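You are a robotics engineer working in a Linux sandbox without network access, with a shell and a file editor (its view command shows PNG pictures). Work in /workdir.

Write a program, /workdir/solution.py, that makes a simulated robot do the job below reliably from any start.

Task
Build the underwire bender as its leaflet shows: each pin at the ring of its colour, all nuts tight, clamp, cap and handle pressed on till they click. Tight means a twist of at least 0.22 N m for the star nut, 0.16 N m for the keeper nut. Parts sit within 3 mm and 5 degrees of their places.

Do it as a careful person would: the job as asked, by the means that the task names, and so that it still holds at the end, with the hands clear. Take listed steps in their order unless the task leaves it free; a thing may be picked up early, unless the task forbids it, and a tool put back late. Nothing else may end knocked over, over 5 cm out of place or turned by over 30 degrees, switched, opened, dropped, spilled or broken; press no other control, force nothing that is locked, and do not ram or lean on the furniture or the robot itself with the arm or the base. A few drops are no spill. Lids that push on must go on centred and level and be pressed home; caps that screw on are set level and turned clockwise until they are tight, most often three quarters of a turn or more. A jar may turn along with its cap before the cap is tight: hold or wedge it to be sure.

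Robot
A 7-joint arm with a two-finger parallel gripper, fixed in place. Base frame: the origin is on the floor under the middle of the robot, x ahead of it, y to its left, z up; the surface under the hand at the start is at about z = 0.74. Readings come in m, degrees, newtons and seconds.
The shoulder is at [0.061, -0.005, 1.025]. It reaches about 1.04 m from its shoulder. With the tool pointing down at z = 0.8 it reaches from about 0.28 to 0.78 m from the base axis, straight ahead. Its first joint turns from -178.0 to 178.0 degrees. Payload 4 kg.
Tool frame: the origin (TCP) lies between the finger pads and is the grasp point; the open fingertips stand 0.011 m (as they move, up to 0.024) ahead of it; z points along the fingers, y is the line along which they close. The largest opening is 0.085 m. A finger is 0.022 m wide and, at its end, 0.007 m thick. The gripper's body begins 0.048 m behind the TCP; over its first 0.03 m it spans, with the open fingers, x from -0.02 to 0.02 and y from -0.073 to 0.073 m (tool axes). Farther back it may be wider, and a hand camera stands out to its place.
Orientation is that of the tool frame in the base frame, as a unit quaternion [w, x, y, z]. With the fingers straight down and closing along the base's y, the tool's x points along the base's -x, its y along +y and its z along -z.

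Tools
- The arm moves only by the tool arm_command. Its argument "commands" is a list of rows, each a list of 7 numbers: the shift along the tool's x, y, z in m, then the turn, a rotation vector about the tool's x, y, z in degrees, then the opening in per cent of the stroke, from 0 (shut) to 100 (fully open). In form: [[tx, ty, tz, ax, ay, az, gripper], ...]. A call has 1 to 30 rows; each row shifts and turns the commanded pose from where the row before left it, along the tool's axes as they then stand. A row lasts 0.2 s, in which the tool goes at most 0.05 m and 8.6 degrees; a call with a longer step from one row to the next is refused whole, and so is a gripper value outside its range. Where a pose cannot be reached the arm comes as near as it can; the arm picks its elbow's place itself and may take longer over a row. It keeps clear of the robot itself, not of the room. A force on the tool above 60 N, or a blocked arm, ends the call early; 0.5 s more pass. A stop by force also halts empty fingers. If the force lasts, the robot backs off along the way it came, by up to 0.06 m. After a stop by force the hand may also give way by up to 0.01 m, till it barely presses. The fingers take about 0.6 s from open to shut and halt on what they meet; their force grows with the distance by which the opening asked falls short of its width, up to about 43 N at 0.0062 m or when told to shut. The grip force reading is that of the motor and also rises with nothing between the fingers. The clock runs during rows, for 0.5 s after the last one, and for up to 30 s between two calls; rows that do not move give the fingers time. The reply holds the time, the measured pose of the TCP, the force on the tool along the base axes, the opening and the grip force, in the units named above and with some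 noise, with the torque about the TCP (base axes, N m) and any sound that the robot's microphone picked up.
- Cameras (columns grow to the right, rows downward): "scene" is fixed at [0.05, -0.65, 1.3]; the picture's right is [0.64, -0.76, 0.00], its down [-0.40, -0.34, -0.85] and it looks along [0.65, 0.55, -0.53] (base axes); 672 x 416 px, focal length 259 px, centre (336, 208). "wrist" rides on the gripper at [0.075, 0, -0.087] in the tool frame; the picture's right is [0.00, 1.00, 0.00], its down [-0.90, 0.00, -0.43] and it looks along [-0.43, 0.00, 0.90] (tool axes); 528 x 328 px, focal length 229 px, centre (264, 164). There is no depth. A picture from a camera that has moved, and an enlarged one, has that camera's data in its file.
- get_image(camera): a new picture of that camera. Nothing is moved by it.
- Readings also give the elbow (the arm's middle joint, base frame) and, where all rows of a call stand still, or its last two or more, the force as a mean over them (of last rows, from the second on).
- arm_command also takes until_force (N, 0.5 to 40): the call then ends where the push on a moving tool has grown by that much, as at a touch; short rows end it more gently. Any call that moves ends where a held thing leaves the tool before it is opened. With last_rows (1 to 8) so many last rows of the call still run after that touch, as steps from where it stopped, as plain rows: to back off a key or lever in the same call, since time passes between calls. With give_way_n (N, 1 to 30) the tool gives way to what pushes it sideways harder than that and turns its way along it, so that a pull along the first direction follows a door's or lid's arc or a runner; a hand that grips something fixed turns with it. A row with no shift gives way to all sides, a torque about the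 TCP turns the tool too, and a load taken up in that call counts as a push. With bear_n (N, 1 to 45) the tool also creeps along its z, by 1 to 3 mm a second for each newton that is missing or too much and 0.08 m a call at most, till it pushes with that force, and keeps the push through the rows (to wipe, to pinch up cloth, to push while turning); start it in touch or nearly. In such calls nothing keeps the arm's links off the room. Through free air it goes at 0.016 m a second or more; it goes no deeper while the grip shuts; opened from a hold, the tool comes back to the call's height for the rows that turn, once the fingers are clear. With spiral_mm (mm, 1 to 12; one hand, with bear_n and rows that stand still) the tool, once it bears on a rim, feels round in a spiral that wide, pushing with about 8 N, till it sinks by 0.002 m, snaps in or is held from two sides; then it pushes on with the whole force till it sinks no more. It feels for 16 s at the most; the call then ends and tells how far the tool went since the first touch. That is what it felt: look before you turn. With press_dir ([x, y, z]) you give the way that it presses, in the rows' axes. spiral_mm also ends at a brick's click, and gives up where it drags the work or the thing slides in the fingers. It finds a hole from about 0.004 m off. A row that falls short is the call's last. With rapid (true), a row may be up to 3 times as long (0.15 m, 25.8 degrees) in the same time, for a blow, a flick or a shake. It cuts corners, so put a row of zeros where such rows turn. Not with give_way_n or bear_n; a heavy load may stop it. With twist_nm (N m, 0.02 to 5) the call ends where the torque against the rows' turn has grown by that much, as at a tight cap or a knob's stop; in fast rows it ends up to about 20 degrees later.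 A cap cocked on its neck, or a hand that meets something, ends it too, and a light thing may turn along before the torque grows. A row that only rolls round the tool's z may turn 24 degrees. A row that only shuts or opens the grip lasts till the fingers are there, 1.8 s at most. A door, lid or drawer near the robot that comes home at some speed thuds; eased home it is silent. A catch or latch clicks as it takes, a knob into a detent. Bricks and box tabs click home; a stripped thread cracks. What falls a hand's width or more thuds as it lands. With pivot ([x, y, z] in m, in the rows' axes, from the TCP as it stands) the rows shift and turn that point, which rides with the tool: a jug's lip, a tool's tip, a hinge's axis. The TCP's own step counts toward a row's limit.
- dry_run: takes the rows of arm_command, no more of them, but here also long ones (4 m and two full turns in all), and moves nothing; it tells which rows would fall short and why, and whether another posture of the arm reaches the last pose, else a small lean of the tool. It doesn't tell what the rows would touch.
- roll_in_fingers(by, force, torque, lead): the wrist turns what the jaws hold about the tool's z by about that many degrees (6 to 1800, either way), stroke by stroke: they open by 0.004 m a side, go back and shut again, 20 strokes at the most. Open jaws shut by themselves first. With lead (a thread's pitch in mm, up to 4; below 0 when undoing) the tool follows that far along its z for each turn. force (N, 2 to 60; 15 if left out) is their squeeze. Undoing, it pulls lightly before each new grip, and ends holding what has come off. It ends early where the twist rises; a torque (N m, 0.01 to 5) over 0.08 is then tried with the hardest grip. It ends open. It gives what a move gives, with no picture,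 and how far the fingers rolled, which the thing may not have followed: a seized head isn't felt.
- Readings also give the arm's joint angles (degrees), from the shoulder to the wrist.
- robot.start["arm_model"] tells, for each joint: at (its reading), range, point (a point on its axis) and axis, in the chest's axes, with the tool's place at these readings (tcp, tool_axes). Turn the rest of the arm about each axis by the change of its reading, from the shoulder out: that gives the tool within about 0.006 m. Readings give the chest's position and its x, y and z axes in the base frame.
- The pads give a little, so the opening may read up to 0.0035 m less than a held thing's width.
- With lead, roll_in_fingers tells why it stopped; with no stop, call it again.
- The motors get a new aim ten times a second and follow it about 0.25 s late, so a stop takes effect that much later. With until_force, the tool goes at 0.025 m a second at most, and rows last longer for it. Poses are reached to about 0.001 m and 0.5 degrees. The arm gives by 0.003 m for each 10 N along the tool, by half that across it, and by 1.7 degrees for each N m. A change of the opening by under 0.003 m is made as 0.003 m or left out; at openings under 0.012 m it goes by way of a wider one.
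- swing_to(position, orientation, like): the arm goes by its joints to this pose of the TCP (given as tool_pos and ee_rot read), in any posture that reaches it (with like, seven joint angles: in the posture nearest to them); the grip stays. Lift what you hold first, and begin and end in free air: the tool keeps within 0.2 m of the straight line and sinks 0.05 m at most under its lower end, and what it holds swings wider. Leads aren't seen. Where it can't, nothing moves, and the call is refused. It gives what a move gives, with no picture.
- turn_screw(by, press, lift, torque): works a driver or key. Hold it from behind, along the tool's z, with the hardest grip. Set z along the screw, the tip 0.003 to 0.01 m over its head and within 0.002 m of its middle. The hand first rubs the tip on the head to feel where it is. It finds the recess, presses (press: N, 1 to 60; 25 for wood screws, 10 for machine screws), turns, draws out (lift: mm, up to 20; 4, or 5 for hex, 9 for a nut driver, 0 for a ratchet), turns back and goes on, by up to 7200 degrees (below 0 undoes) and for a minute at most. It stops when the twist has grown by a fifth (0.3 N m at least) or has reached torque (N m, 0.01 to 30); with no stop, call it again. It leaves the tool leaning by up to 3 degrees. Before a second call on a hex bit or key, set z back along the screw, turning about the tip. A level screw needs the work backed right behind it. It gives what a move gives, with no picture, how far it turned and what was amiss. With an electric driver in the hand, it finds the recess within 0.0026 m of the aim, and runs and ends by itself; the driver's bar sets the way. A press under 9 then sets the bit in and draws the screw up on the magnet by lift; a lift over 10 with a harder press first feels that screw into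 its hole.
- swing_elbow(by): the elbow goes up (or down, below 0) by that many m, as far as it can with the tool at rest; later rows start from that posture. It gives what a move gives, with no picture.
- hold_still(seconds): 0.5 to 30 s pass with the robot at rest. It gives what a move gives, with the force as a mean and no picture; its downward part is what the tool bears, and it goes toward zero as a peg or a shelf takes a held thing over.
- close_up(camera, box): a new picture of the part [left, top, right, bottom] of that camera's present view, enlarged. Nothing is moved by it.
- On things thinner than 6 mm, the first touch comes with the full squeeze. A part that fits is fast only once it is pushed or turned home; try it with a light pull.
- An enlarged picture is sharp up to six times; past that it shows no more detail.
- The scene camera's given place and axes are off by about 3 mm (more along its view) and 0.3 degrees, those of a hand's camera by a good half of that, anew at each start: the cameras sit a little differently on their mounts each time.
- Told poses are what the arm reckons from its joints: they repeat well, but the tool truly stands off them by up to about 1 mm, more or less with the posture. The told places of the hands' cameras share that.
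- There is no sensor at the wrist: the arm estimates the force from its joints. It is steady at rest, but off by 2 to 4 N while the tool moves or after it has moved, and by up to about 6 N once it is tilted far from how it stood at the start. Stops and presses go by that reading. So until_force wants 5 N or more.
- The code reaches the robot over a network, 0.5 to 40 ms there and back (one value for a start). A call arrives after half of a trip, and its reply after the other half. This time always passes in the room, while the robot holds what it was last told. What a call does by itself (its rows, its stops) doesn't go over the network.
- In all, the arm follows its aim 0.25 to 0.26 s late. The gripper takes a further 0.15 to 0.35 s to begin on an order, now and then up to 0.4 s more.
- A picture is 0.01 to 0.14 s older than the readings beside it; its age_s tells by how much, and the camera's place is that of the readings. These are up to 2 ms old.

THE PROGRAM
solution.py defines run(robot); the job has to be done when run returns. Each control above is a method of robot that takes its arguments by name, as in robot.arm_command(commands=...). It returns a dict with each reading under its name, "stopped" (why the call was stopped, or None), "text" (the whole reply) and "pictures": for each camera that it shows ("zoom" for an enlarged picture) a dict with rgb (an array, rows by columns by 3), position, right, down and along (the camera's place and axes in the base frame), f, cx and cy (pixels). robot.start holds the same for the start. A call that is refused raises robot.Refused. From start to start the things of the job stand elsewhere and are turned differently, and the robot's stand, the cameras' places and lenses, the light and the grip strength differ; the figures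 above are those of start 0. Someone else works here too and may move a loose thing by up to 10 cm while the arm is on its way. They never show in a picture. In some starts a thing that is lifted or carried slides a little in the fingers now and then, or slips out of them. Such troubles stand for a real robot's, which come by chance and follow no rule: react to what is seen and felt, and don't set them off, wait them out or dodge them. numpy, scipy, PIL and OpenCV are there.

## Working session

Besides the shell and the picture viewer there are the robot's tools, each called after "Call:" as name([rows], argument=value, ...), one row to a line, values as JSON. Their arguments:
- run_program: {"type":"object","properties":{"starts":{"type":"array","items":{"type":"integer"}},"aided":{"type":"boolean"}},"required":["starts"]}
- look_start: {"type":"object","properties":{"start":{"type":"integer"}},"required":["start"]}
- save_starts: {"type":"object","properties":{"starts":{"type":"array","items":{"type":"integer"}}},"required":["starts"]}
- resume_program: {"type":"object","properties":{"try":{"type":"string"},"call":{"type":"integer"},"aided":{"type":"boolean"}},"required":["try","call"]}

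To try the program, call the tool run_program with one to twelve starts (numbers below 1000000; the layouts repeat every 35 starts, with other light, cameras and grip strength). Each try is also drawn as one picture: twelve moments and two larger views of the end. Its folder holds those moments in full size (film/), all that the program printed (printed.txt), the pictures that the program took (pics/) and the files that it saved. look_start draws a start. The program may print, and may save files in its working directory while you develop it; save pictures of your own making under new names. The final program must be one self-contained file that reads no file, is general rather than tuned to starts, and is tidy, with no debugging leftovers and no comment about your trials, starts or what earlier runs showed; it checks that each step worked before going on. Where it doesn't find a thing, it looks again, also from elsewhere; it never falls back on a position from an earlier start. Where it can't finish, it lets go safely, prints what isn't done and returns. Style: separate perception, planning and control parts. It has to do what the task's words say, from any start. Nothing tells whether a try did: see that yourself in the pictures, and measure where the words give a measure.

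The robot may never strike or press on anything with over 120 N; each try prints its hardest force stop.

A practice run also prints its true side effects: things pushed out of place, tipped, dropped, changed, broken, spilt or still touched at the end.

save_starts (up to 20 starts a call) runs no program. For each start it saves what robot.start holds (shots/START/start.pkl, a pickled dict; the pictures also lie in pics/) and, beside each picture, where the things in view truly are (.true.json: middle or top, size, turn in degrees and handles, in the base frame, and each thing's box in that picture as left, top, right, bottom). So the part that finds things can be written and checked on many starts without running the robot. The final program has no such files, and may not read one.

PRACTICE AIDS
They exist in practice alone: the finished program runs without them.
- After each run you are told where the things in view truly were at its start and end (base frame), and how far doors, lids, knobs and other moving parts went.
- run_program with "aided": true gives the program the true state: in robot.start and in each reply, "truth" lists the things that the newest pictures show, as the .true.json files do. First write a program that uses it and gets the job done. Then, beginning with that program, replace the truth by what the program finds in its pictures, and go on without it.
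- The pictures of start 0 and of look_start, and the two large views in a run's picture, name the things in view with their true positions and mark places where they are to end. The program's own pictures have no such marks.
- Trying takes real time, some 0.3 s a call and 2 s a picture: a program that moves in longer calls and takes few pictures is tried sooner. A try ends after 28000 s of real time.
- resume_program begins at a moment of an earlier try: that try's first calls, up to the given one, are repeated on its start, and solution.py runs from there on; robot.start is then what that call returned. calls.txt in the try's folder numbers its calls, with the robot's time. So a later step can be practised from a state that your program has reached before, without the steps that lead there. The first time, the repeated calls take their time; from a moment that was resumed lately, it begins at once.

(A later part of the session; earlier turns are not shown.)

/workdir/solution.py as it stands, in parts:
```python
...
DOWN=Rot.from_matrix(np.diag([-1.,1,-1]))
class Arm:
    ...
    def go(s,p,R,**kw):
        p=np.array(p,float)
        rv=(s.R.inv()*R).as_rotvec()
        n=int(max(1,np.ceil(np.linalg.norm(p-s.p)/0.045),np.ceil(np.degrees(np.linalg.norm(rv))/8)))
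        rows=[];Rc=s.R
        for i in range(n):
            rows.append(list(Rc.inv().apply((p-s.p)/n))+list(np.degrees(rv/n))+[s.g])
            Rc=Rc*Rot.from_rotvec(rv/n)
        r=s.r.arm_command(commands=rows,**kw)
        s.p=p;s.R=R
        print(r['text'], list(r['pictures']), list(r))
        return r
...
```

View /workdir/runs/003_start0/pics/002_wrist.png

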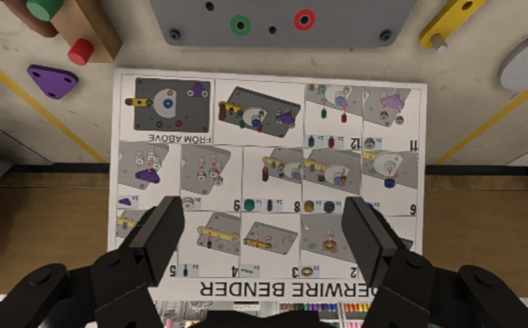

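View /workdir/runs/003_start0/pics/009_zoom.png

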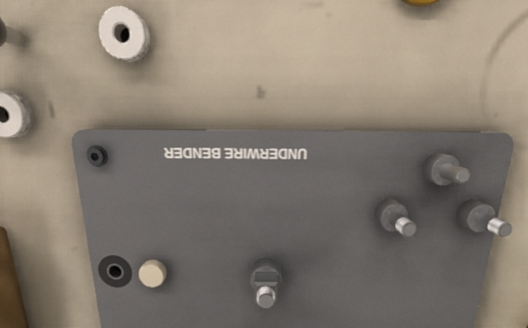

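View /workdir/runs/003_start0/film.png

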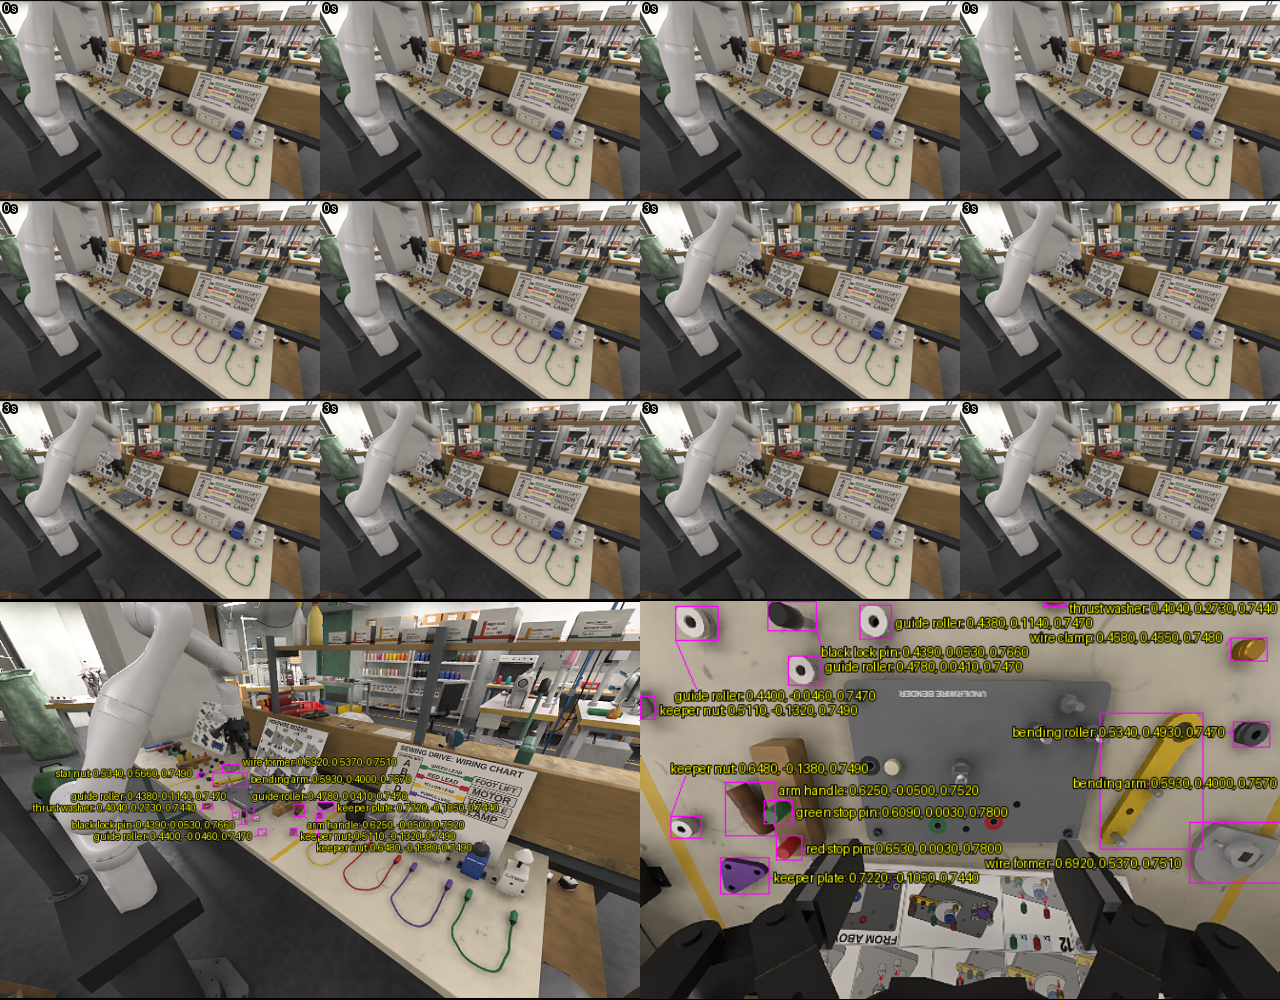

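```bash
cd /workdir; python3 - <<'EOF'
s=open('solution.py').read()
s=s[:s.index('def run')].replace("print(r['text'], list(r['pictures']), list(r))","print(r['tool_pos'],r['stopped'])")
s+='''
def mosaic(robot,box,name,z=5.0):
    w,h=528/z,328/z
    nx=int(np.ceil((box[2]-box[0])/w)); ny=int(np.ceil((box[3]-box[1])/h))
    W=Image.new('RGB',(nx*528,ny*328))
    for j in range(ny):
        for i in range(nx):
            r=robot.close_up(camera='wrist',box=[box[0]+i*w,box[1]+j*h,box[0]+(i+1)*w,box[1]+(j+1)*h])
            W.paste(Image.fromarray(r['pictures']['zoom']['rgb']),(i*528,j*328))
    print(r['text'])
    W.rotate(180).save(name)
def run(robot):
    a=Arm(robot)
    R=Rot.from_euler('y',-55,degrees=True)*DOWN
    a.go([0.66,0.19,1.03],R)
    r=robot.get_image(camera='wrist')
    mosaic(robot,[88,0,440,218],'leaf.png',6.0)
'''
open('solution.py','w').write(s)
EOF
```

```text
(no output)
```

Call:
run_program(starts=[0])

```text
start 0: the program ran to its end; ended at 3 s after 18 calls; force stops 0; side effects: none; picture: runs/005_start0/film.png
truly, at the start (base frame, m): thrust washer middle [0.404, 0.273, 0.744], turned 179.0 degrees; bending arm middle [0.593, 0.4, 0.757], turned -18.0 degrees; black lock pin middle [0.439, 0.053, 0.766], turned -93.0 degrees; green stop pin middle [0.609, 0.003, 0.78], turned -90.0 degrees; wire former middle [0.692, 0.537, 0.751], turned -14.0 degrees; bending roller middle [0.534, 0.493, 0.747], turned -14.0 degrees; guide roller middle [0.44, -0.046, 0.747], turned -10.0 degrees; guide roller middle [0.478, 0.041, 0.747], turned -73.0 degrees; guide roller middle [0.438, 0.114, 0.747], turned -163.0 degrees; keeper plate middle [0.722, -0.105, 0.744], turned -58.0 degrees; star nut middle [0.534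, 0.566, 0.749], turned 176.0 degrees; wire clamp middle [0.458, 0.455, 0.748], turned 13.0 degrees; roller cap middle [0.587, 0.575, 0.746], turned 52.0 degrees; arm handle middle [0.625, -0.05, 0.752], turned 128.0 degrees; keeper nut middle [0.511, -0.132, 0.749], turned 98.0 degrees; keeper nut middle [0.648, -0.138, 0.749], turned -113.0 degrees
truly, at the end (base frame, m): thrust washer middle [0.404, 0.273, 0.744], turned 179.0 degrees; bending arm middle [0.593, 0.4, 0.757], turned -18.0 degrees; black lock pin middle [0.439, 0.053, 0.766], turned -93.0 degrees; wire former middle [0.692, 0.537, 0.751], turned -14.0 degrees; guide roller middle [0.44, -0.046, 0.747], turned -10.0 degrees; guide roller middle [0.478, 0.041, 0.747], turned -73.0 degrees; guide roller middle [0.438, 0.114, 0.747], turned -163.0 degrees; keeper plate middle [0.722, -0.105, 0.744], turned -58.0 degrees; star nut middle [0.534, 0.566, 0.749], turned 176.0 degrees; arm handle middle [0.625, -0.05, 0.752], turned 128.0 degrees; keeper nut middle [0.511, -0.132, 0.749], turned 98.0 degrees; keeper nut middle [0.648, -0.138, 0.749], turned -113.0 degrees; underwire bender leaflet middle [0.81, 0.199, 0.873], turned -93.0 degrees
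[0.6598, 0.1903, 1.029] None
6.00 times; it has an f, cx and cy of its own
```

View /workdir/runs/005_start0/leaf.png

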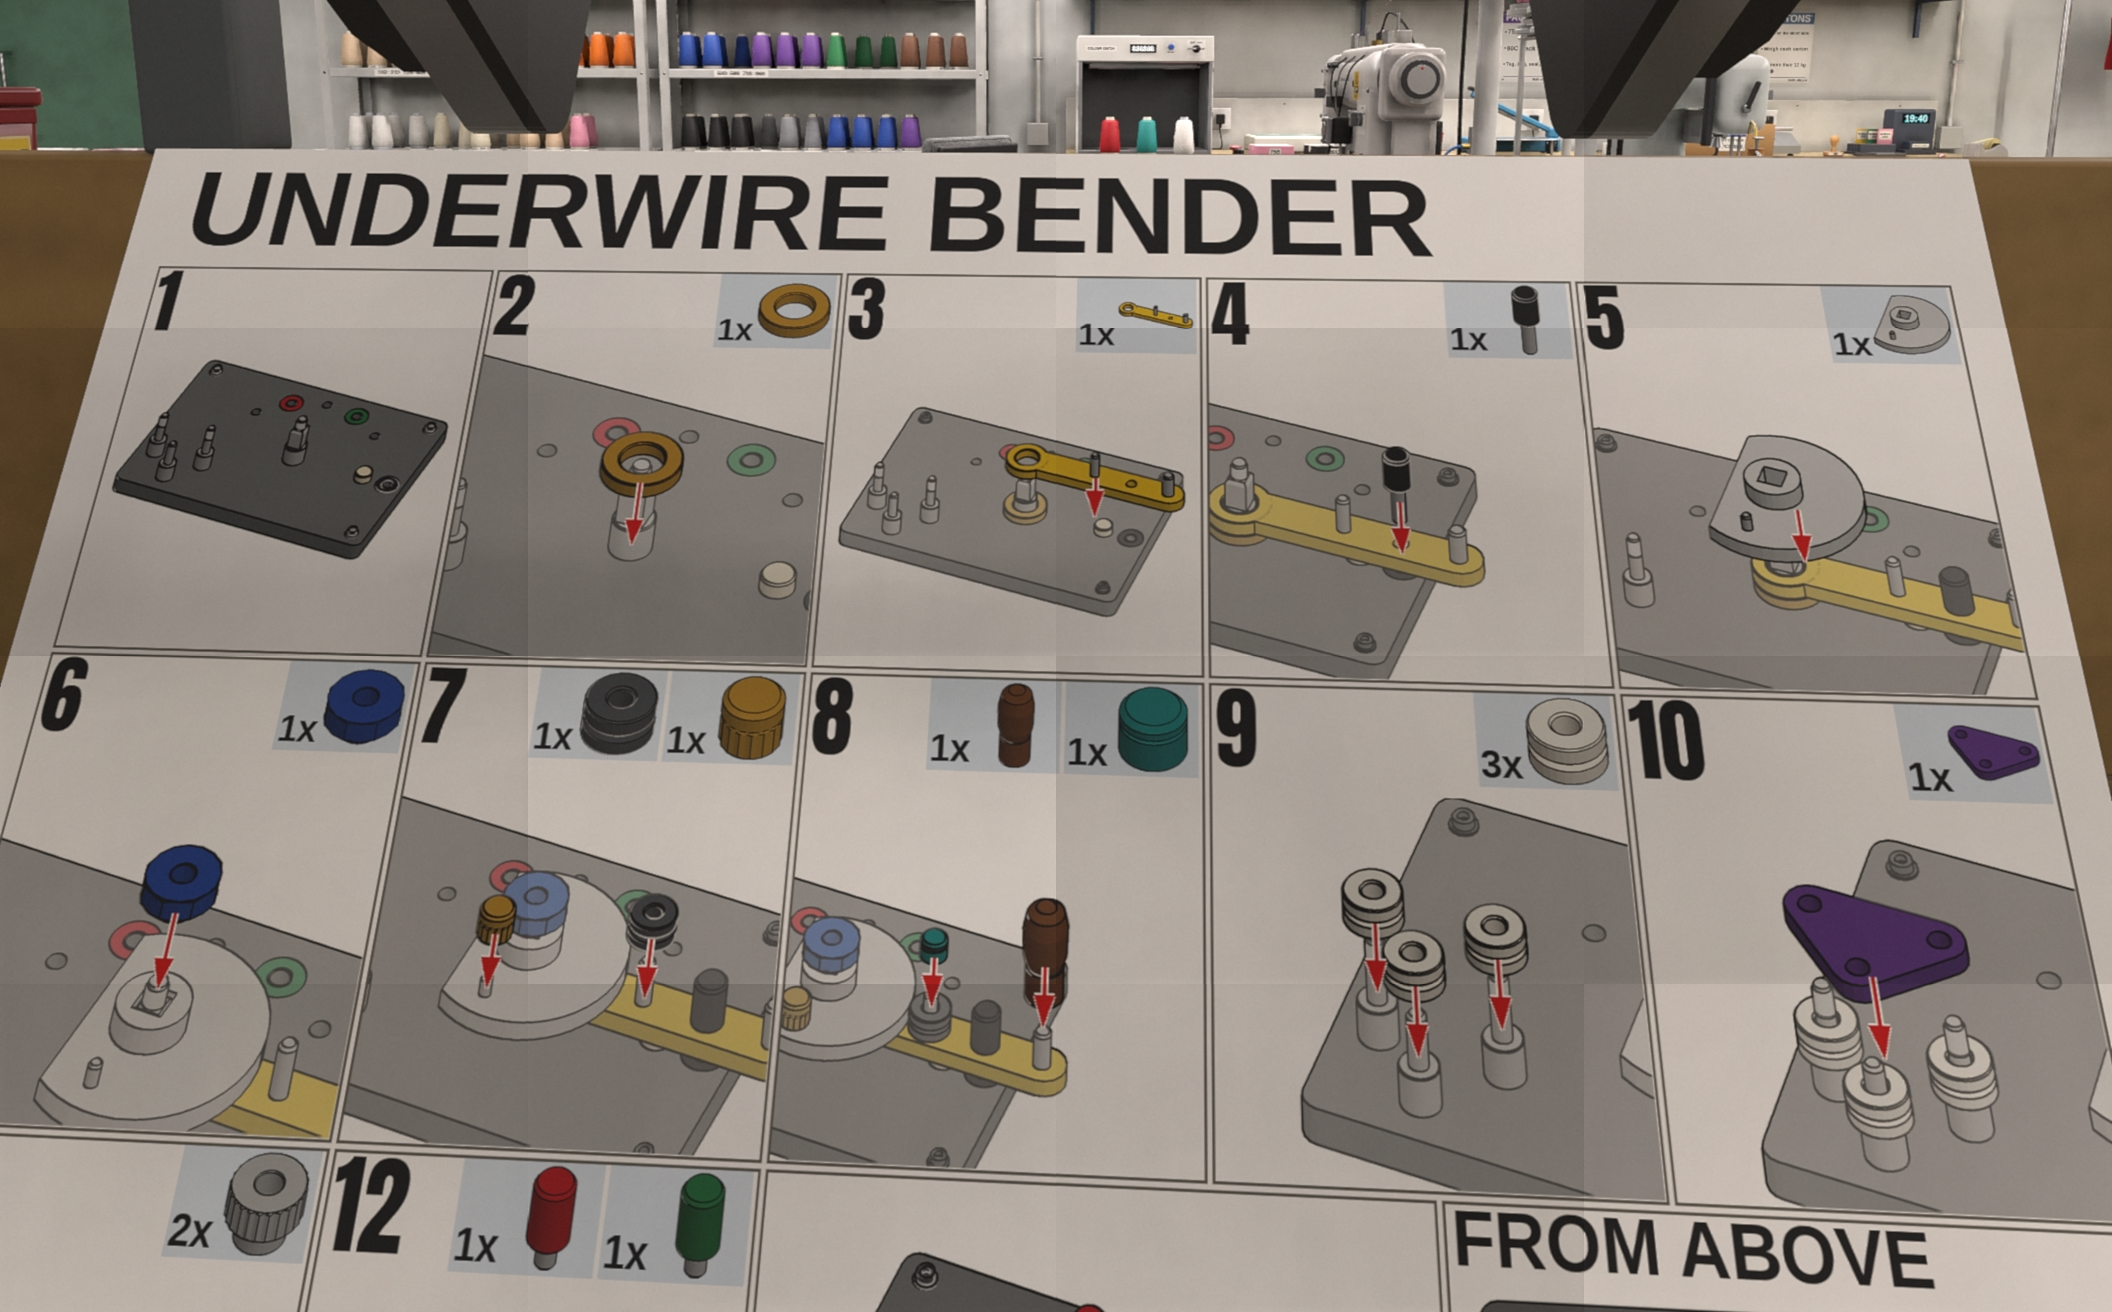

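```bash
cd /workdir; python3 - <<'EOF'
s=open('solution.py').read()
s=s[:s.index('def run')]
s+='''
def run(robot):
    a=Arm(robot)
    R=Rot.from_euler('y',-35,degrees=True)*DOWN
    a.go([0.66,0.19,0.93],R)
    r=robot.get_image(camera='wrist')
    mosaic(robot,[60,10,480,141],'leaf.png',5.0)
    R=Rot.from_euler('y',25.4,degrees=True)*DOWN
    a.go([0.52,0.19,0.90],R)
    r=robot.get_image(camera='wrist')
    mosaic(robot,[132,0,396,246],'top.png',4.0)
    R=Rot.from_euler('y',-35,degrees=True)*DOWN
    a.go([0.52,0.19,0.87],R)
    r=robot.get_image(camera='wrist')
    mosaic(robot,[0,0,528,164],'side.png',4.0)
'''
open('solution.py','w').write(s)
EOF
```

```text
(no output)
```

Call:
run_program(starts=[0])

```text
start 0: the program ran to its end; ended at 10 s after 28 calls; force stops 0; side effects: none; picture: runs/006_start0/film.png
truly, at the start (base frame, m): thrust washer middle [0.404, 0.273, 0.744], turned 179.0 degrees; bending arm middle [0.593, 0.4, 0.757], turned -18.0 degrees; black lock pin middle [0.439, 0.053, 0.766], turned -93.0 degrees; green stop pin middle [0.609, 0.003, 0.78], turned -90.0 degrees; wire former middle [0.692, 0.537, 0.751], turned -14.0 degrees; bending roller middle [0.534, 0.493, 0.747], turned -14.0 degrees; guide roller middle [0.44, -0.046, 0.747], turned -10.0 degrees; guide roller middle [0.478, 0.041, 0.747], turned -73.0 degrees; guide roller middle [0.438, 0.114, 0.747], turned -163.0 degrees; keeper plate middle [0.722, -0.105, 0.744], turned -58.0 degrees; star nut middle [0.534, 0.566, 0.749], turned 176.0 degrees; wire clamp middle [0.458, 0.455, 0.748], turned 13.0 degrees; roller cap middle [0.587, 0.575, 0.746], turned 52.0 degrees; arm handle middle [0.625, -0.05, 0.752], turned 128.0 degrees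; keeper nut middle [0.511, -0.132, 0.749], turned 98.0 degrees; keeper nut middle [0.648, -0.138, 0.749], turned -113.0 degrees
truly, at the end (base frame, m): thrust washer middle [0.404, 0.273, 0.744], turned 179.0 degrees; bending arm middle [0.593, 0.4, 0.757], turned -18.0 degrees; black lock pin middle [0.439, 0.053, 0.766], turned -93.0 degrees; green stop pin middle [0.609, 0.003, 0.78], turned -90.0 degrees; red stop pin middle [0.653, 0.003, 0.78], turned -90.0 degrees; wire former middle [0.692, 0.537, 0.751], turned -14.0 degrees; guide roller middle [0.44, -0.046, 0.747], turned -10.0 degrees; guide roller middle [0.478, 0.041, 0.747], turned -73.0 degrees; guide roller middle [0.438, 0.114, 0.747], turned -163.0 degrees; keeper plate middle [0.722, -0.105, 0.744], turned -58.0 degrees; arm handle middle [0.625, -0.05, 0.752], turned 128.0 degrees; keeper nut middle [0.511, -0.132, 0.749], turned 98.0 degrees; keeper nut middle [0.648, -0.138, 0.749], turned -113.0 degrees; underwire bender leaflet middle [0.81, 0.199, 0.873], turned -93.0 degrees; yellow plug middle [0.625, -0.225, 0.747], turned -90.0 degrees
[0.66, 0.1904, 0.9297] None
5.00 times; it has an f, cx and cy of its own
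[0.5193, 0.1907, 0.9004] None
4.00 times; it has an f, cx and cy of its own
[0.5194, 0.1907, 0.8699] None
4.00 times; it has an f, cx and cy of its own
```

View /workdir/runs/006_start0/leaf.png

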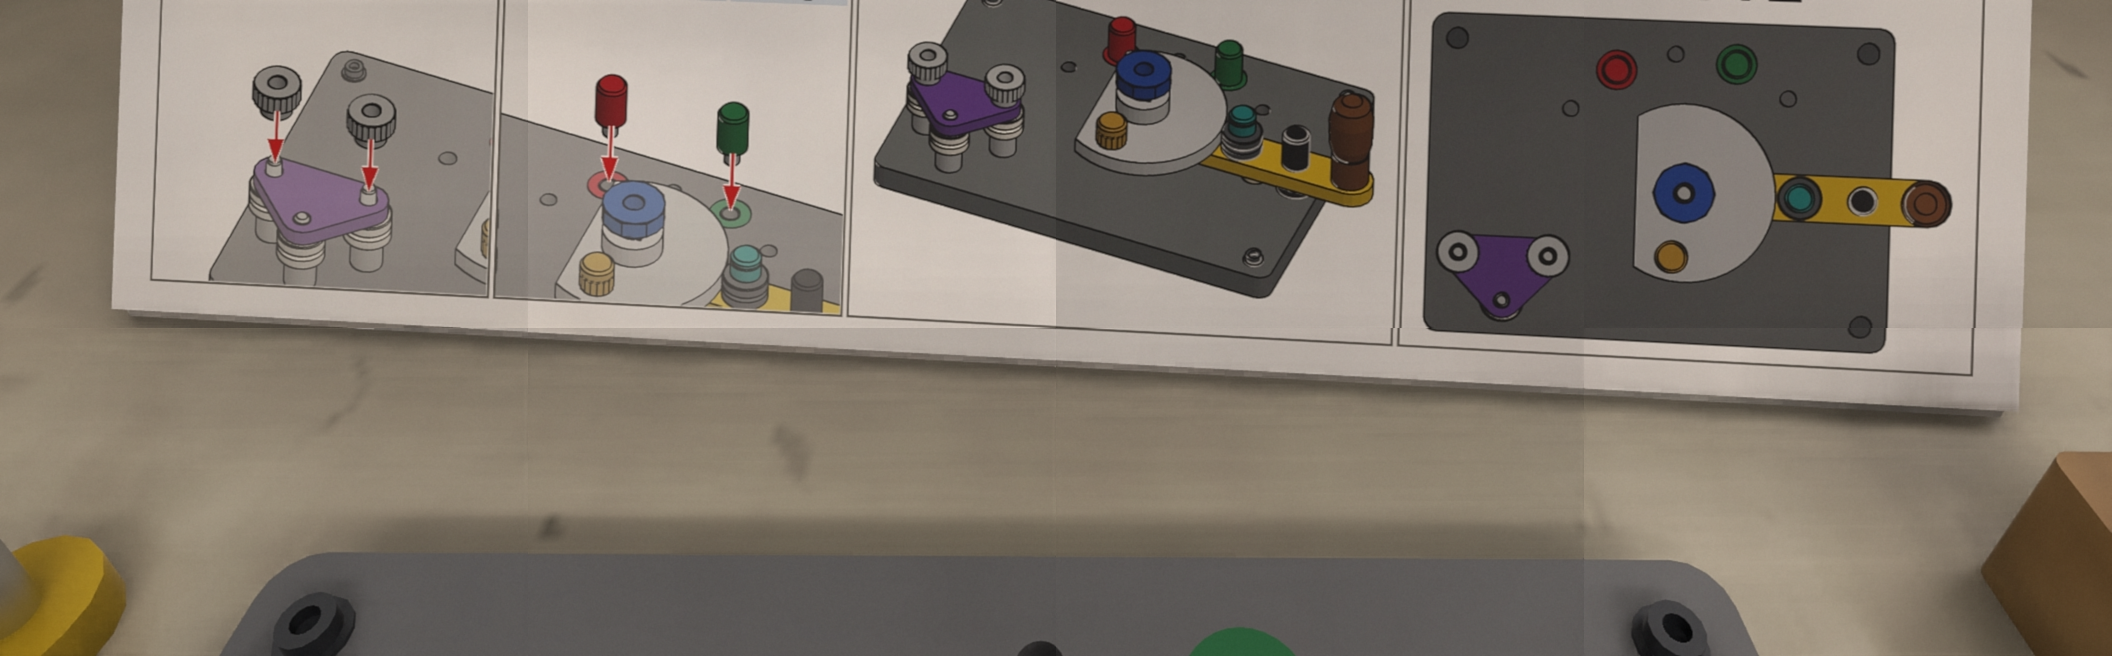

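View /workdir/runs/006_start0/top.png

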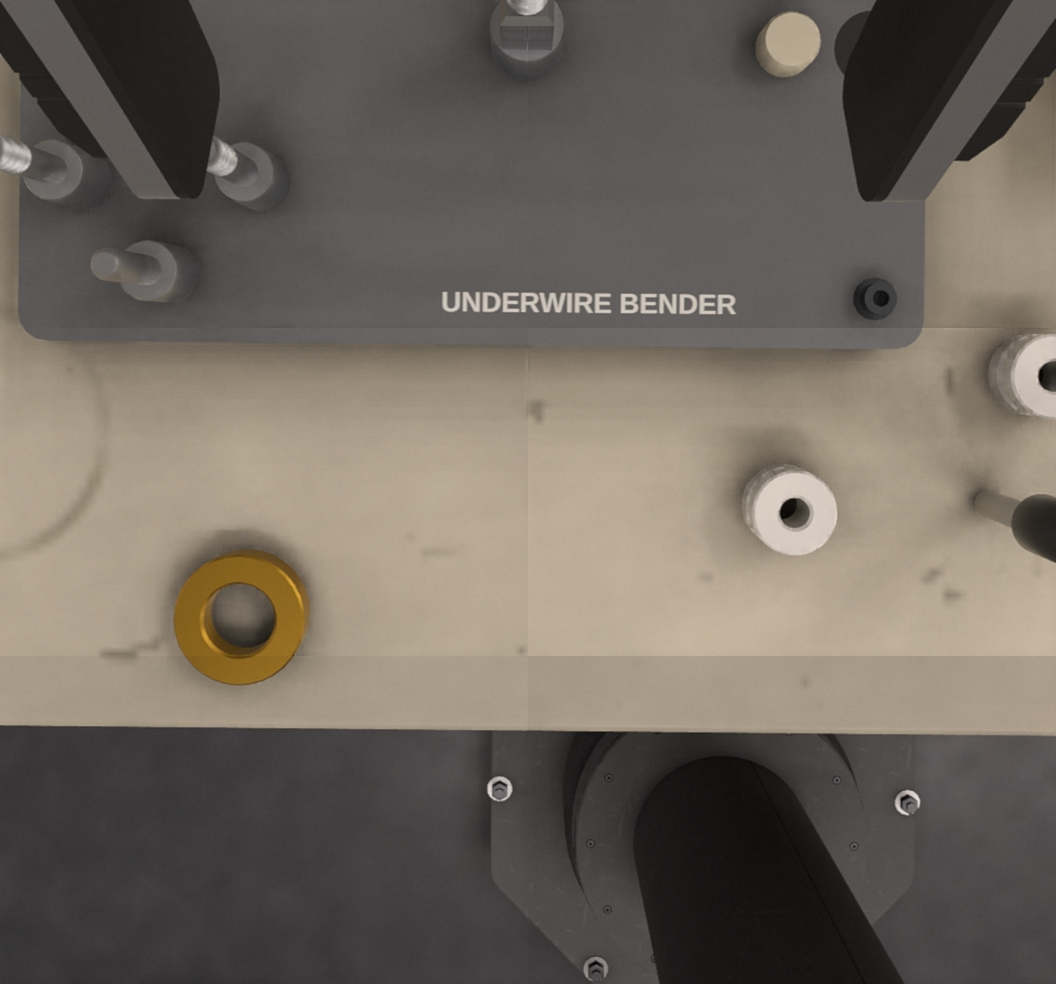

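View /workdir/runs/006_start0/side.png

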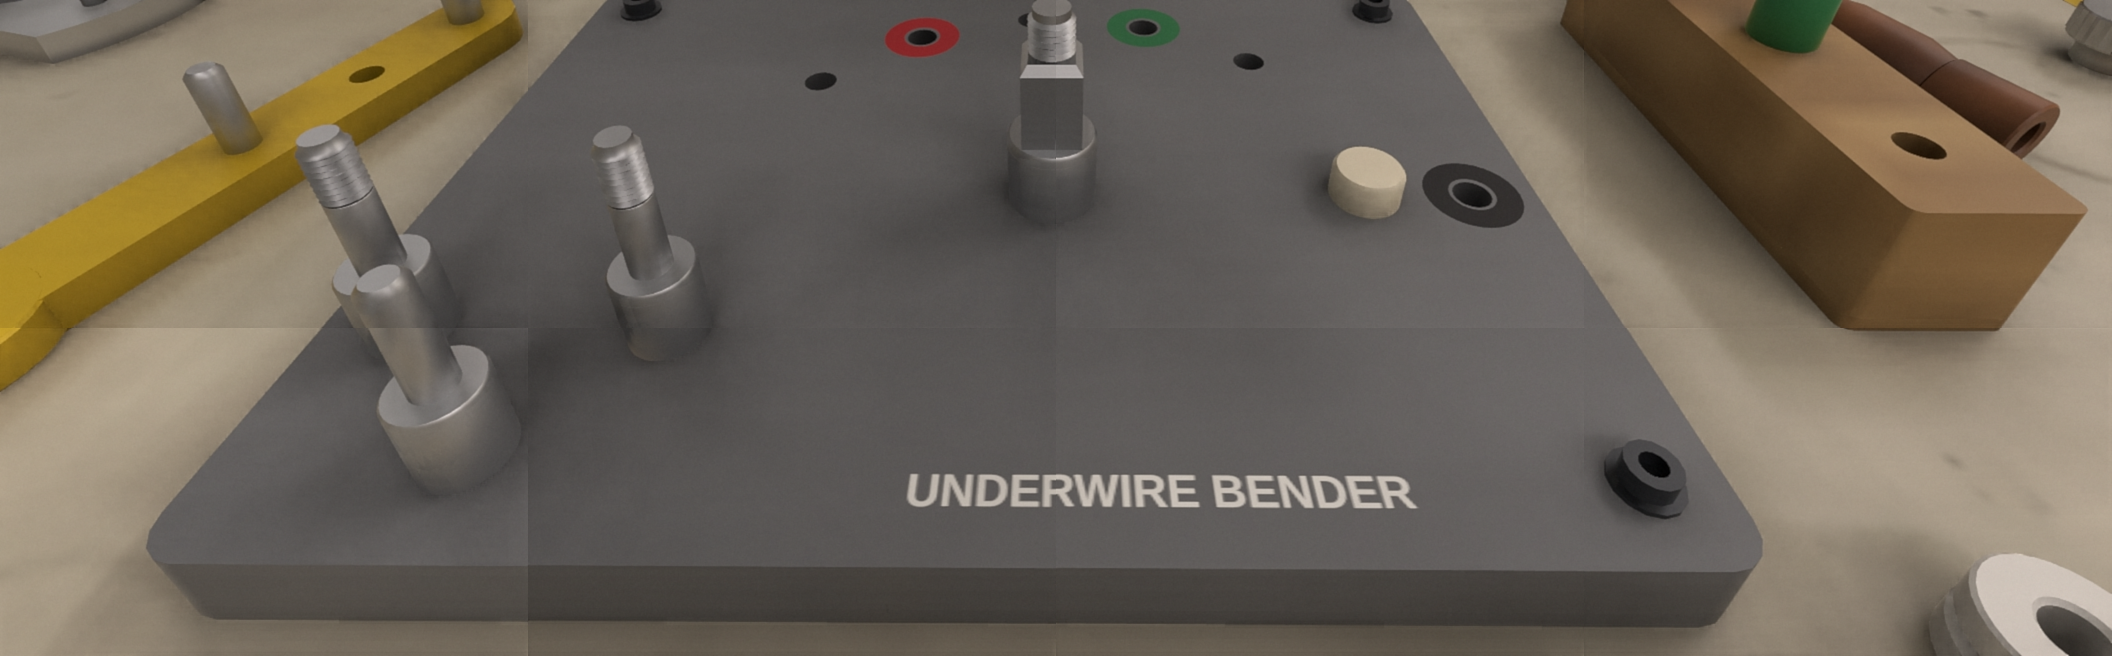

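```bash
cd /workdir; cat > lay.py <<'EOF'
import json,collections,numpy as np
def truth(i):
    T={}
    for c in ['scene','wrist']:
        for t in json.load(open(f'shots/{i}/pics/000_{c}.true.json'))['things']:
            T[(t['name'],tuple(t['centre']))]=t
    return list(T.values())
if __name__=='__main__':
    D=collections.defaultdict(list)
    for i in range(35):
        for t in truth(i): D[t['name']].append((i,t))
    for n,L in D.items():
        C=np.array([t['centre'] for i,t in L])
        print(n,len(L),C.min(0),C.max(0),collections.Counter((tuple(t['size']),t['tilt'],tuple(t['foot_top_z'])) for i,t in L).most_common(8), set(k for i,t in L for k in t)-{'name','centre','size','yaw','tilt','foot_top_z','box'})
    for n in ['bending arm','wire former','keeper plate','arm handle','green stop pin','red stop pin','black lock pin','underwire bender leaflet']:
        print(n,[(i,t['centre'][:2],t['yaw']) for i,t in D[n]])
EOF
python3 lay.py
```

```text
thrust washer 35 [ 0.364 -0.27   0.744] [0.782 0.558 0.744] [(((0.038, 0.036, 0.008), 0, (0.74, 0.748)), 35)] set()
bending arm 35 [ 0.354 -0.269  0.757] [0.791 0.436 0.757] [(((0.164, 0.036, 0.034), 0, (0.74, 0.774)), 35)] set()
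black lock pin 35 [ 0.168 -0.502  0.748] [0.771 0.104 0.771] [(((0.016, 0.016, 0.053), 0, (0.74, 0.793)), 32), (((0.016, 0.016, 0.053), 115, (0.737, 0.779)), 1), (((0.016, 0.016, 0.053), 3, (0.744, 0.798)), 1), (((0.016, 0.016, 0.053), 90, (0.738, 0.757)), 1)] set()
green stop pin 34 [ 0.292 -0.57   0.78 ] [0.709 0.053 0.78 ] [(((0.016, 0.016, 0.035), 0, (0.763, 0.798)), 34)] set()
wire former 35 [ 0.463 -0.295  0.751] [0.881 0.564 0.751] [(((0.076, 0.1, 0.022), 0, (0.74, 0.762)), 35)] set()
bending roller 33 [ 0.351 -0.077  0.747] [0.805 0.566 0.747] [(((0.024, 0.023, 0.014), 0, (0.74, 0.754)), 33)] set()
guide roller 103 [ 0.183 -0.696  0.747] [0.789 0.376 0.747] [(((0.024, 0.023, 0.014), 0, (0.74, 0.754)), 103)] set()
keeper plate 35 [ 0.306 -0.746  0.744] [0.885 0.222 0.744] [(((0.07, 0.046, 0.008), 0, (0.74, 0.748)), 35)] set()
star nut 35 [ 0.409 -0.169  0.749] [0.72  0.566 0.749] [(((0.034, 0.032, 0.018), 0, (0.74, 0.758)), 35)] set()
wire clamp 34 [ 0.377 -0.107  0.748] [0.576 0.607 0.748] [(((0.018, 0.018, 0.016), 0, (0.74, 0.756)), 34)] set()
roller cap 29 [ 0.39  -0.205  0.746] [0.676 0.608 0.746] [(((0.016, 0.016, 0.013), 0, (0.74, 0.753)), 29)] set()
arm handle 35 [ 0.38  -0.596  0.752] [ 0.873 -0.028  0.771] [(((0.026, 0.026, 0.062), 88, (0.736, 0.768)), 32), (((0.026, 0.026, 0.062), 0, (0.74, 0.802)), 3)] set()
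keeper nut 46 [ 0.196 -0.574  0.749] [0.8   0.071 0.749] [(((0.024, 0.023, 0.018), 0, (0.74, 0.758)), 46)] set()
red stop pin 34 [ 0.323 -0.601  0.78 ] [0.753 0.053 0.78 ] [(((0.016, 0.016, 0.035), 0, (0.763, 0.798)), 34)] set()Traceback (most recent call last):
  File "/workdir/lay.py", line 14, in <module>
    print(n,len(L),C.min(0),C.max(0),collections.Counter((tuple(t['size']),t['tilt'],tuple(t['foot_top_z'])) for i,t in L).most_common(8), set(k for i,t in L for k in t)-{'name','centre','size','yaw','tilt','foot_top_z','box'})
                                     ~~~~~~~~~~~~~~~~~~~^^^^^^^^^^^^^^^^^^^^^^^^^^^^^^^^^^^^^^^^^^^^^^^^^^^^^^^^^^^^^^^^^^
    self.update(iterable, **kwds)
    ~~~~~~~~~~~^^^^^^^^^^^^^^^^^^
    _count_elements(self, iterable)
    ~~~~~~~~~~~~~~~^^^^^^^^^^^^^^^^
  File "/workdir/lay.py", line 14, in <genexpr>
    print(n,len(L),C.min(0),C.max(0),collections.Counter((tuple(t['size']),t['tilt'],tuple(t['foot_top_z'])) for i,t in L).most_common(8), set(k for i,t in L for k in t)-{'name','centre','size','yaw','tilt','foot_top_z','box'})
                                                                ~^^^^^^^^
KeyError: 'size'
```

```bash
cd /workdir; cat > lay.py <<'EOF'
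import json,collections,numpy as np
def truth(i):
    T={}
    for c in ['scene','wrist']:
        for t in json.load(open(f'shots/{i}/pics/000_{c}.true.json'))['things']:
            T[(t['name'],tuple(t['centre']))]=t
    return list(T.values())
if __name__=='__main__':
    D=collections.defaultdict(list)
    for i in range(35):
        for t in truth(i): D[t['name']].append((i,t))
    for n,L in list(D.items())[14:]:
        print(n,len(L),L[0])
    for n in ['bending arm','wire former','arm handle','green stop pin','red stop pin','black lock pin']:
        print(n,' '.join(f"{i}:({t['centre'][0]:.2f},{t['centre'][1]:.2f},{t['yaw']:.0f}{',T%d'%t['tilt'] if t['tilt'] and n!='arm handle' else ''}{',UP' if not t['tilt'] and n=='arm handle' else ''})" for i,t in D[n]))
EOF
python3 lay.py
python3 -c "
from PIL import Image
import pickle
for k in range(2):
  W=Image.new('RGB',(528*3,260*4))
  for j in range(12):
    i=12+k*12+j
    if i>34: break
    d=pickle.load(open(f'shots/{i}/start.pkl','rb'))
    W.paste(Image.fromarray(d['pictures']['wrist']['rgb'][30:290]),((j%3)*528,(j//3)*260))
  W.save(f'v/w{k}.png')
"
```

```text
yellow lead 1 (11, {'name': 'yellow lead', 'centre': [0.516, -0.325, 0.743], 'corners': [[0.601, -0.275, 0.747], [0.477, -0.282, 0.742], [0.462, -0.361, 0.742], [0.601, -0.375, 0.747]], 'top_z': 0.747, 'box': [192, 110, 246, 180]})
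yellow plug 1 (11, {'name': 'yellow plug', 'centre': [0.625, -0.275, 0.747], 'size': [0.015, 0.015, 0.052], 'yaw': -90.0, 'tilt': 90, 'foot_top_z': [0.74, 0.755], 'box': [242, 180, 249, 200]})
bending arm 0:(0.59,0.40,-18) 1:(0.53,0.28,0) 2:(0.70,0.35,-3) 3:(0.66,0.26,6) 4:(0.65,0.39,-2) 5:(0.55,0.36,-1) 6:(0.53,0.37,8) 7:(0.60,0.39,0) 8:(0.46,0.26,63) 9:(0.49,0.30,-177) 10:(0.67,0.32,-4) 11:(0.55,0.32,-12) 12:(0.35,-0.27,-152) 13:(0.55,0.32,-12) 14:(0.56,0.28,-18) 15:(0.50,0.38,13) 16:(0.62,0.21,1) 17:(0.70,0.29,-168) 18:(0.54,0.24,4) 19:(0.79,0.06,-84) 20:(0.48,0.23,106) 21:(0.60,0.44,0) 22:(0.57,0.38,8) 23:(0.52,0.24,-11) 24:(0.64,0.26,-5) 25:(0.53,0.29,-178) 26:(0.51,-0.08,-84) 27:(0.54,0.07,-84) 28:(0.38,0.20,120) 29:(0.72,0.38,-11) 30:(0.55,0.31,-9) 31:(0.40,0.32,88) 32:(0.62,0.28,-10) 33:(0.61,0.32,11) 34:(0.48,0.38,-28)
wire former 0:(0.69,0.54,-14) 1:(0.78,0.41,-148) 2:(0.76,0.48,80) 3:(0.72,0.40,-156) 4:(0.69,0.51,82) 5:(0.68,0.48,-64) 6:(0.79,0.51,-119) 7:(0.62,0.50,129) 8:(0.81,0.44,64) 9:(0.67,0.43,-28) 10:(0.84,0.46,25) 11:(0.58,0.42,-86) 12:(0.58,-0.29,177) 13:(0.60,0.43,78) 14:(0.70,0.42,141) 15:(0.67,0.47,-90) 16:(0.76,0.36,59) 17:(0.88,0.42,-10) 18:(0.64,0.35,-104) 19:(0.76,0.32,-179) 20:(0.67,0.44,-124) 21:(0.72,0.56,-38) 22:(0.70,0.52,-144) 23:(0.79,0.36,-33) 24:(0.82,0.43,74) 25:(0.70,0.34,-92) 26:(0.46,0.14,171) 27:(0.75,0.45,-146) 28:(0.72,0.39,76) 29:(0.64,0.26,109) 30:(0.56,0.41,-93) 31:(0.66,0.50,-66) 32:(0.76,0.39,89) 33:(0.84,0.46,-47) 34:(0.70,0.54,116)
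arm handle 0:(0.62,-0.05,128) 1:(0.76,-0.23,-11) 2:(0.64,-0.09,108) 3:(0.77,-0.15,172) 4:(0.80,-0.06,33) 5:(0.55,-0.14,-146) 6:(0.86,-0.10,-23) 7:(0.69,-0.09,-2) 8:(0.71,-0.16,23) 9:(0.60,-0.18,-143) 10:(0.86,-0.16,-134) 11:(0.65,-0.15,-69) 12:(0.38,-0.60,-119,UP) 13:(0.67,-0.15,104) 14:(0.58,-0.24,-112) 15:(0.62,-0.06,51) 16:(0.66,-0.20,76) 17:(0.78,-0.18,112) 18:(0.55,-0.31,-48) 19:(0.87,-0.23,-52) 20:(0.75,-0.06,152) 21:(0.69,-0.03,-168) 22:(0.75,-0.16,57) 23:(0.77,-0.22,108) 24:(0.71,-0.15,-116) 25:(0.61,-0.24,-59) 26:(0.73,-0.21,177) 27:(0.79,-0.20,-115) 28:(0.62,-0.24,-90) 29:(0.67,-0.10,-105,UP) 30:(0.72,-0.15,-124) 31:(0.64,-0.21,137) 32:(0.73,-0.15,-68) 33:(0.80,-0.15,-91,UP) 34:(0.75,-0.10,112)
green stop pin 0:(0.61,0.00,-90) 1:(0.66,-0.10,-90) 2:(0.71,0.00,-90) 4:(0.66,0.00,-90) 5:(0.56,-0.05,-90) 6:(0.66,0.00,-90) 7:(0.61,0.00,-90) 8:(0.66,-0.10,-90) 9:(0.56,-0.10,-90) 10:(0.71,-0.05,-90) 11:(0.61,-0.05,-90) 12:(0.29,-0.57,-135) 13:(0.56,-0.05,-90) 14:(0.56,-0.10,-90) 15:(0.56,0.00,-90) 16:(0.61,-0.15,-90) 17:(0.71,-0.10,-90) 18:(0.56,-0.15,-90) 19:(0.71,-0.10,-90) 20:(0.66,0.00,-90) 21:(0.61,0.05,-90) 22:(0.61,0.00,-90) 23:(0.61,-0.15,-90) 24:(0.66,-0.10,-90) 25:(0.56,-0.10,-90) 26:(0.66,-0.15,-90) 27:(0.71,-0.05,-90) 28:(0.56,-0.10,-90) 29:(0.61,-0.15,-90) 30:(0.56,-0.05,-90) 31:(0.61,-0.05,-90) 32:(0.61,-0.10,-90) 33:(0.71,-0.05,-90) 34:(0.61,0.00,-90)
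red stop pin 1:(0.70,-0.10,-90) 2:(0.75,0.00,-90) 3:(0.75,-0.10,-90) 4:(0.70,0.00,-90) 5:(0.60,-0.05,-90) 6:(0.70,0.00,-90) 7:(0.65,0.00,-90) 8:(0.70,-0.10,-90) 9:(0.60,-0.10,-90) 10:(0.75,-0.05,-90) 11:(0.65,-0.05,-90) 12:(0.32,-0.60,-135) 13:(0.60,-0.05,-90) 14:(0.60,-0.10,-90) 15:(0.60,0.00,-90) 16:(0.65,-0.15,-90) 17:(0.75,-0.10,-90) 18:(0.60,-0.15,-90) 19:(0.75,-0.10,-90) 20:(0.70,0.00,-90) 21:(0.65,0.05,-90) 22:(0.65,0.00,-90) 23:(0.65,-0.15,-90) 24:(0.70,-0.10,-90) 25:(0.60,-0.10,-90) 26:(0.70,-0.15,-90) 27:(0.75,-0.05,-90) 28:(0.60,-0.10,-90) 29:(0.65,-0.15,-90) 30:(0.60,-0.05,-90) 31:(0.65,-0.05,-90) 32:(0.65,-0.10,-90) 33:(0.75,-0.05,-90) 34:(0.65,0.00,-90)
black lock pin 0:(0.44,0.05,-93) 1:(0.51,0.03,12) 2:(0.61,0.07,83) 3:(0.51,-0.01,119) 4:(0.62,0.07,10) 5:(0.53,0.03,-33) 6:(0.61,0.04,32) 7:(0.51,0.07,-159,T115) 8:(0.53,-0.08,130) 9:(0.47,-0.06,-162) 10:(0.63,-0.06,120) 11:(0.43,0.04,155) 12:(0.17,-0.50,-63) 13:(0.40,0.04,148) 14:(0.41,-0.06,-9) 15:(0.46,0.02,116) 16:(0.54,-0.15,174,T3) 17:(0.57,-0.07,98) 18:(0.42,-0.18,-20) 19:(0.65,-0.14,174,T90) 20:(0.59,0.06,174) 21:(0.40,0.10,133) 22:(0.48,0.05,36) 23:(0.53,-0.12,-40) 24:(0.49,-0.08,-140) 25:(0.53,-0.15,-12) 26:(0.68,-0.09,161) 27:(0.67,0.01,88) 28:(0.43,-0.07,-68) 29:(0.48,-0.07,-89) 30:(0.42,-0.01,-179) 31:(0.50,0.00,101) 32:(0.60,-0.05,91) 33:(0.77,0.02,54) 34:(0.52,0.04,-91)
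```

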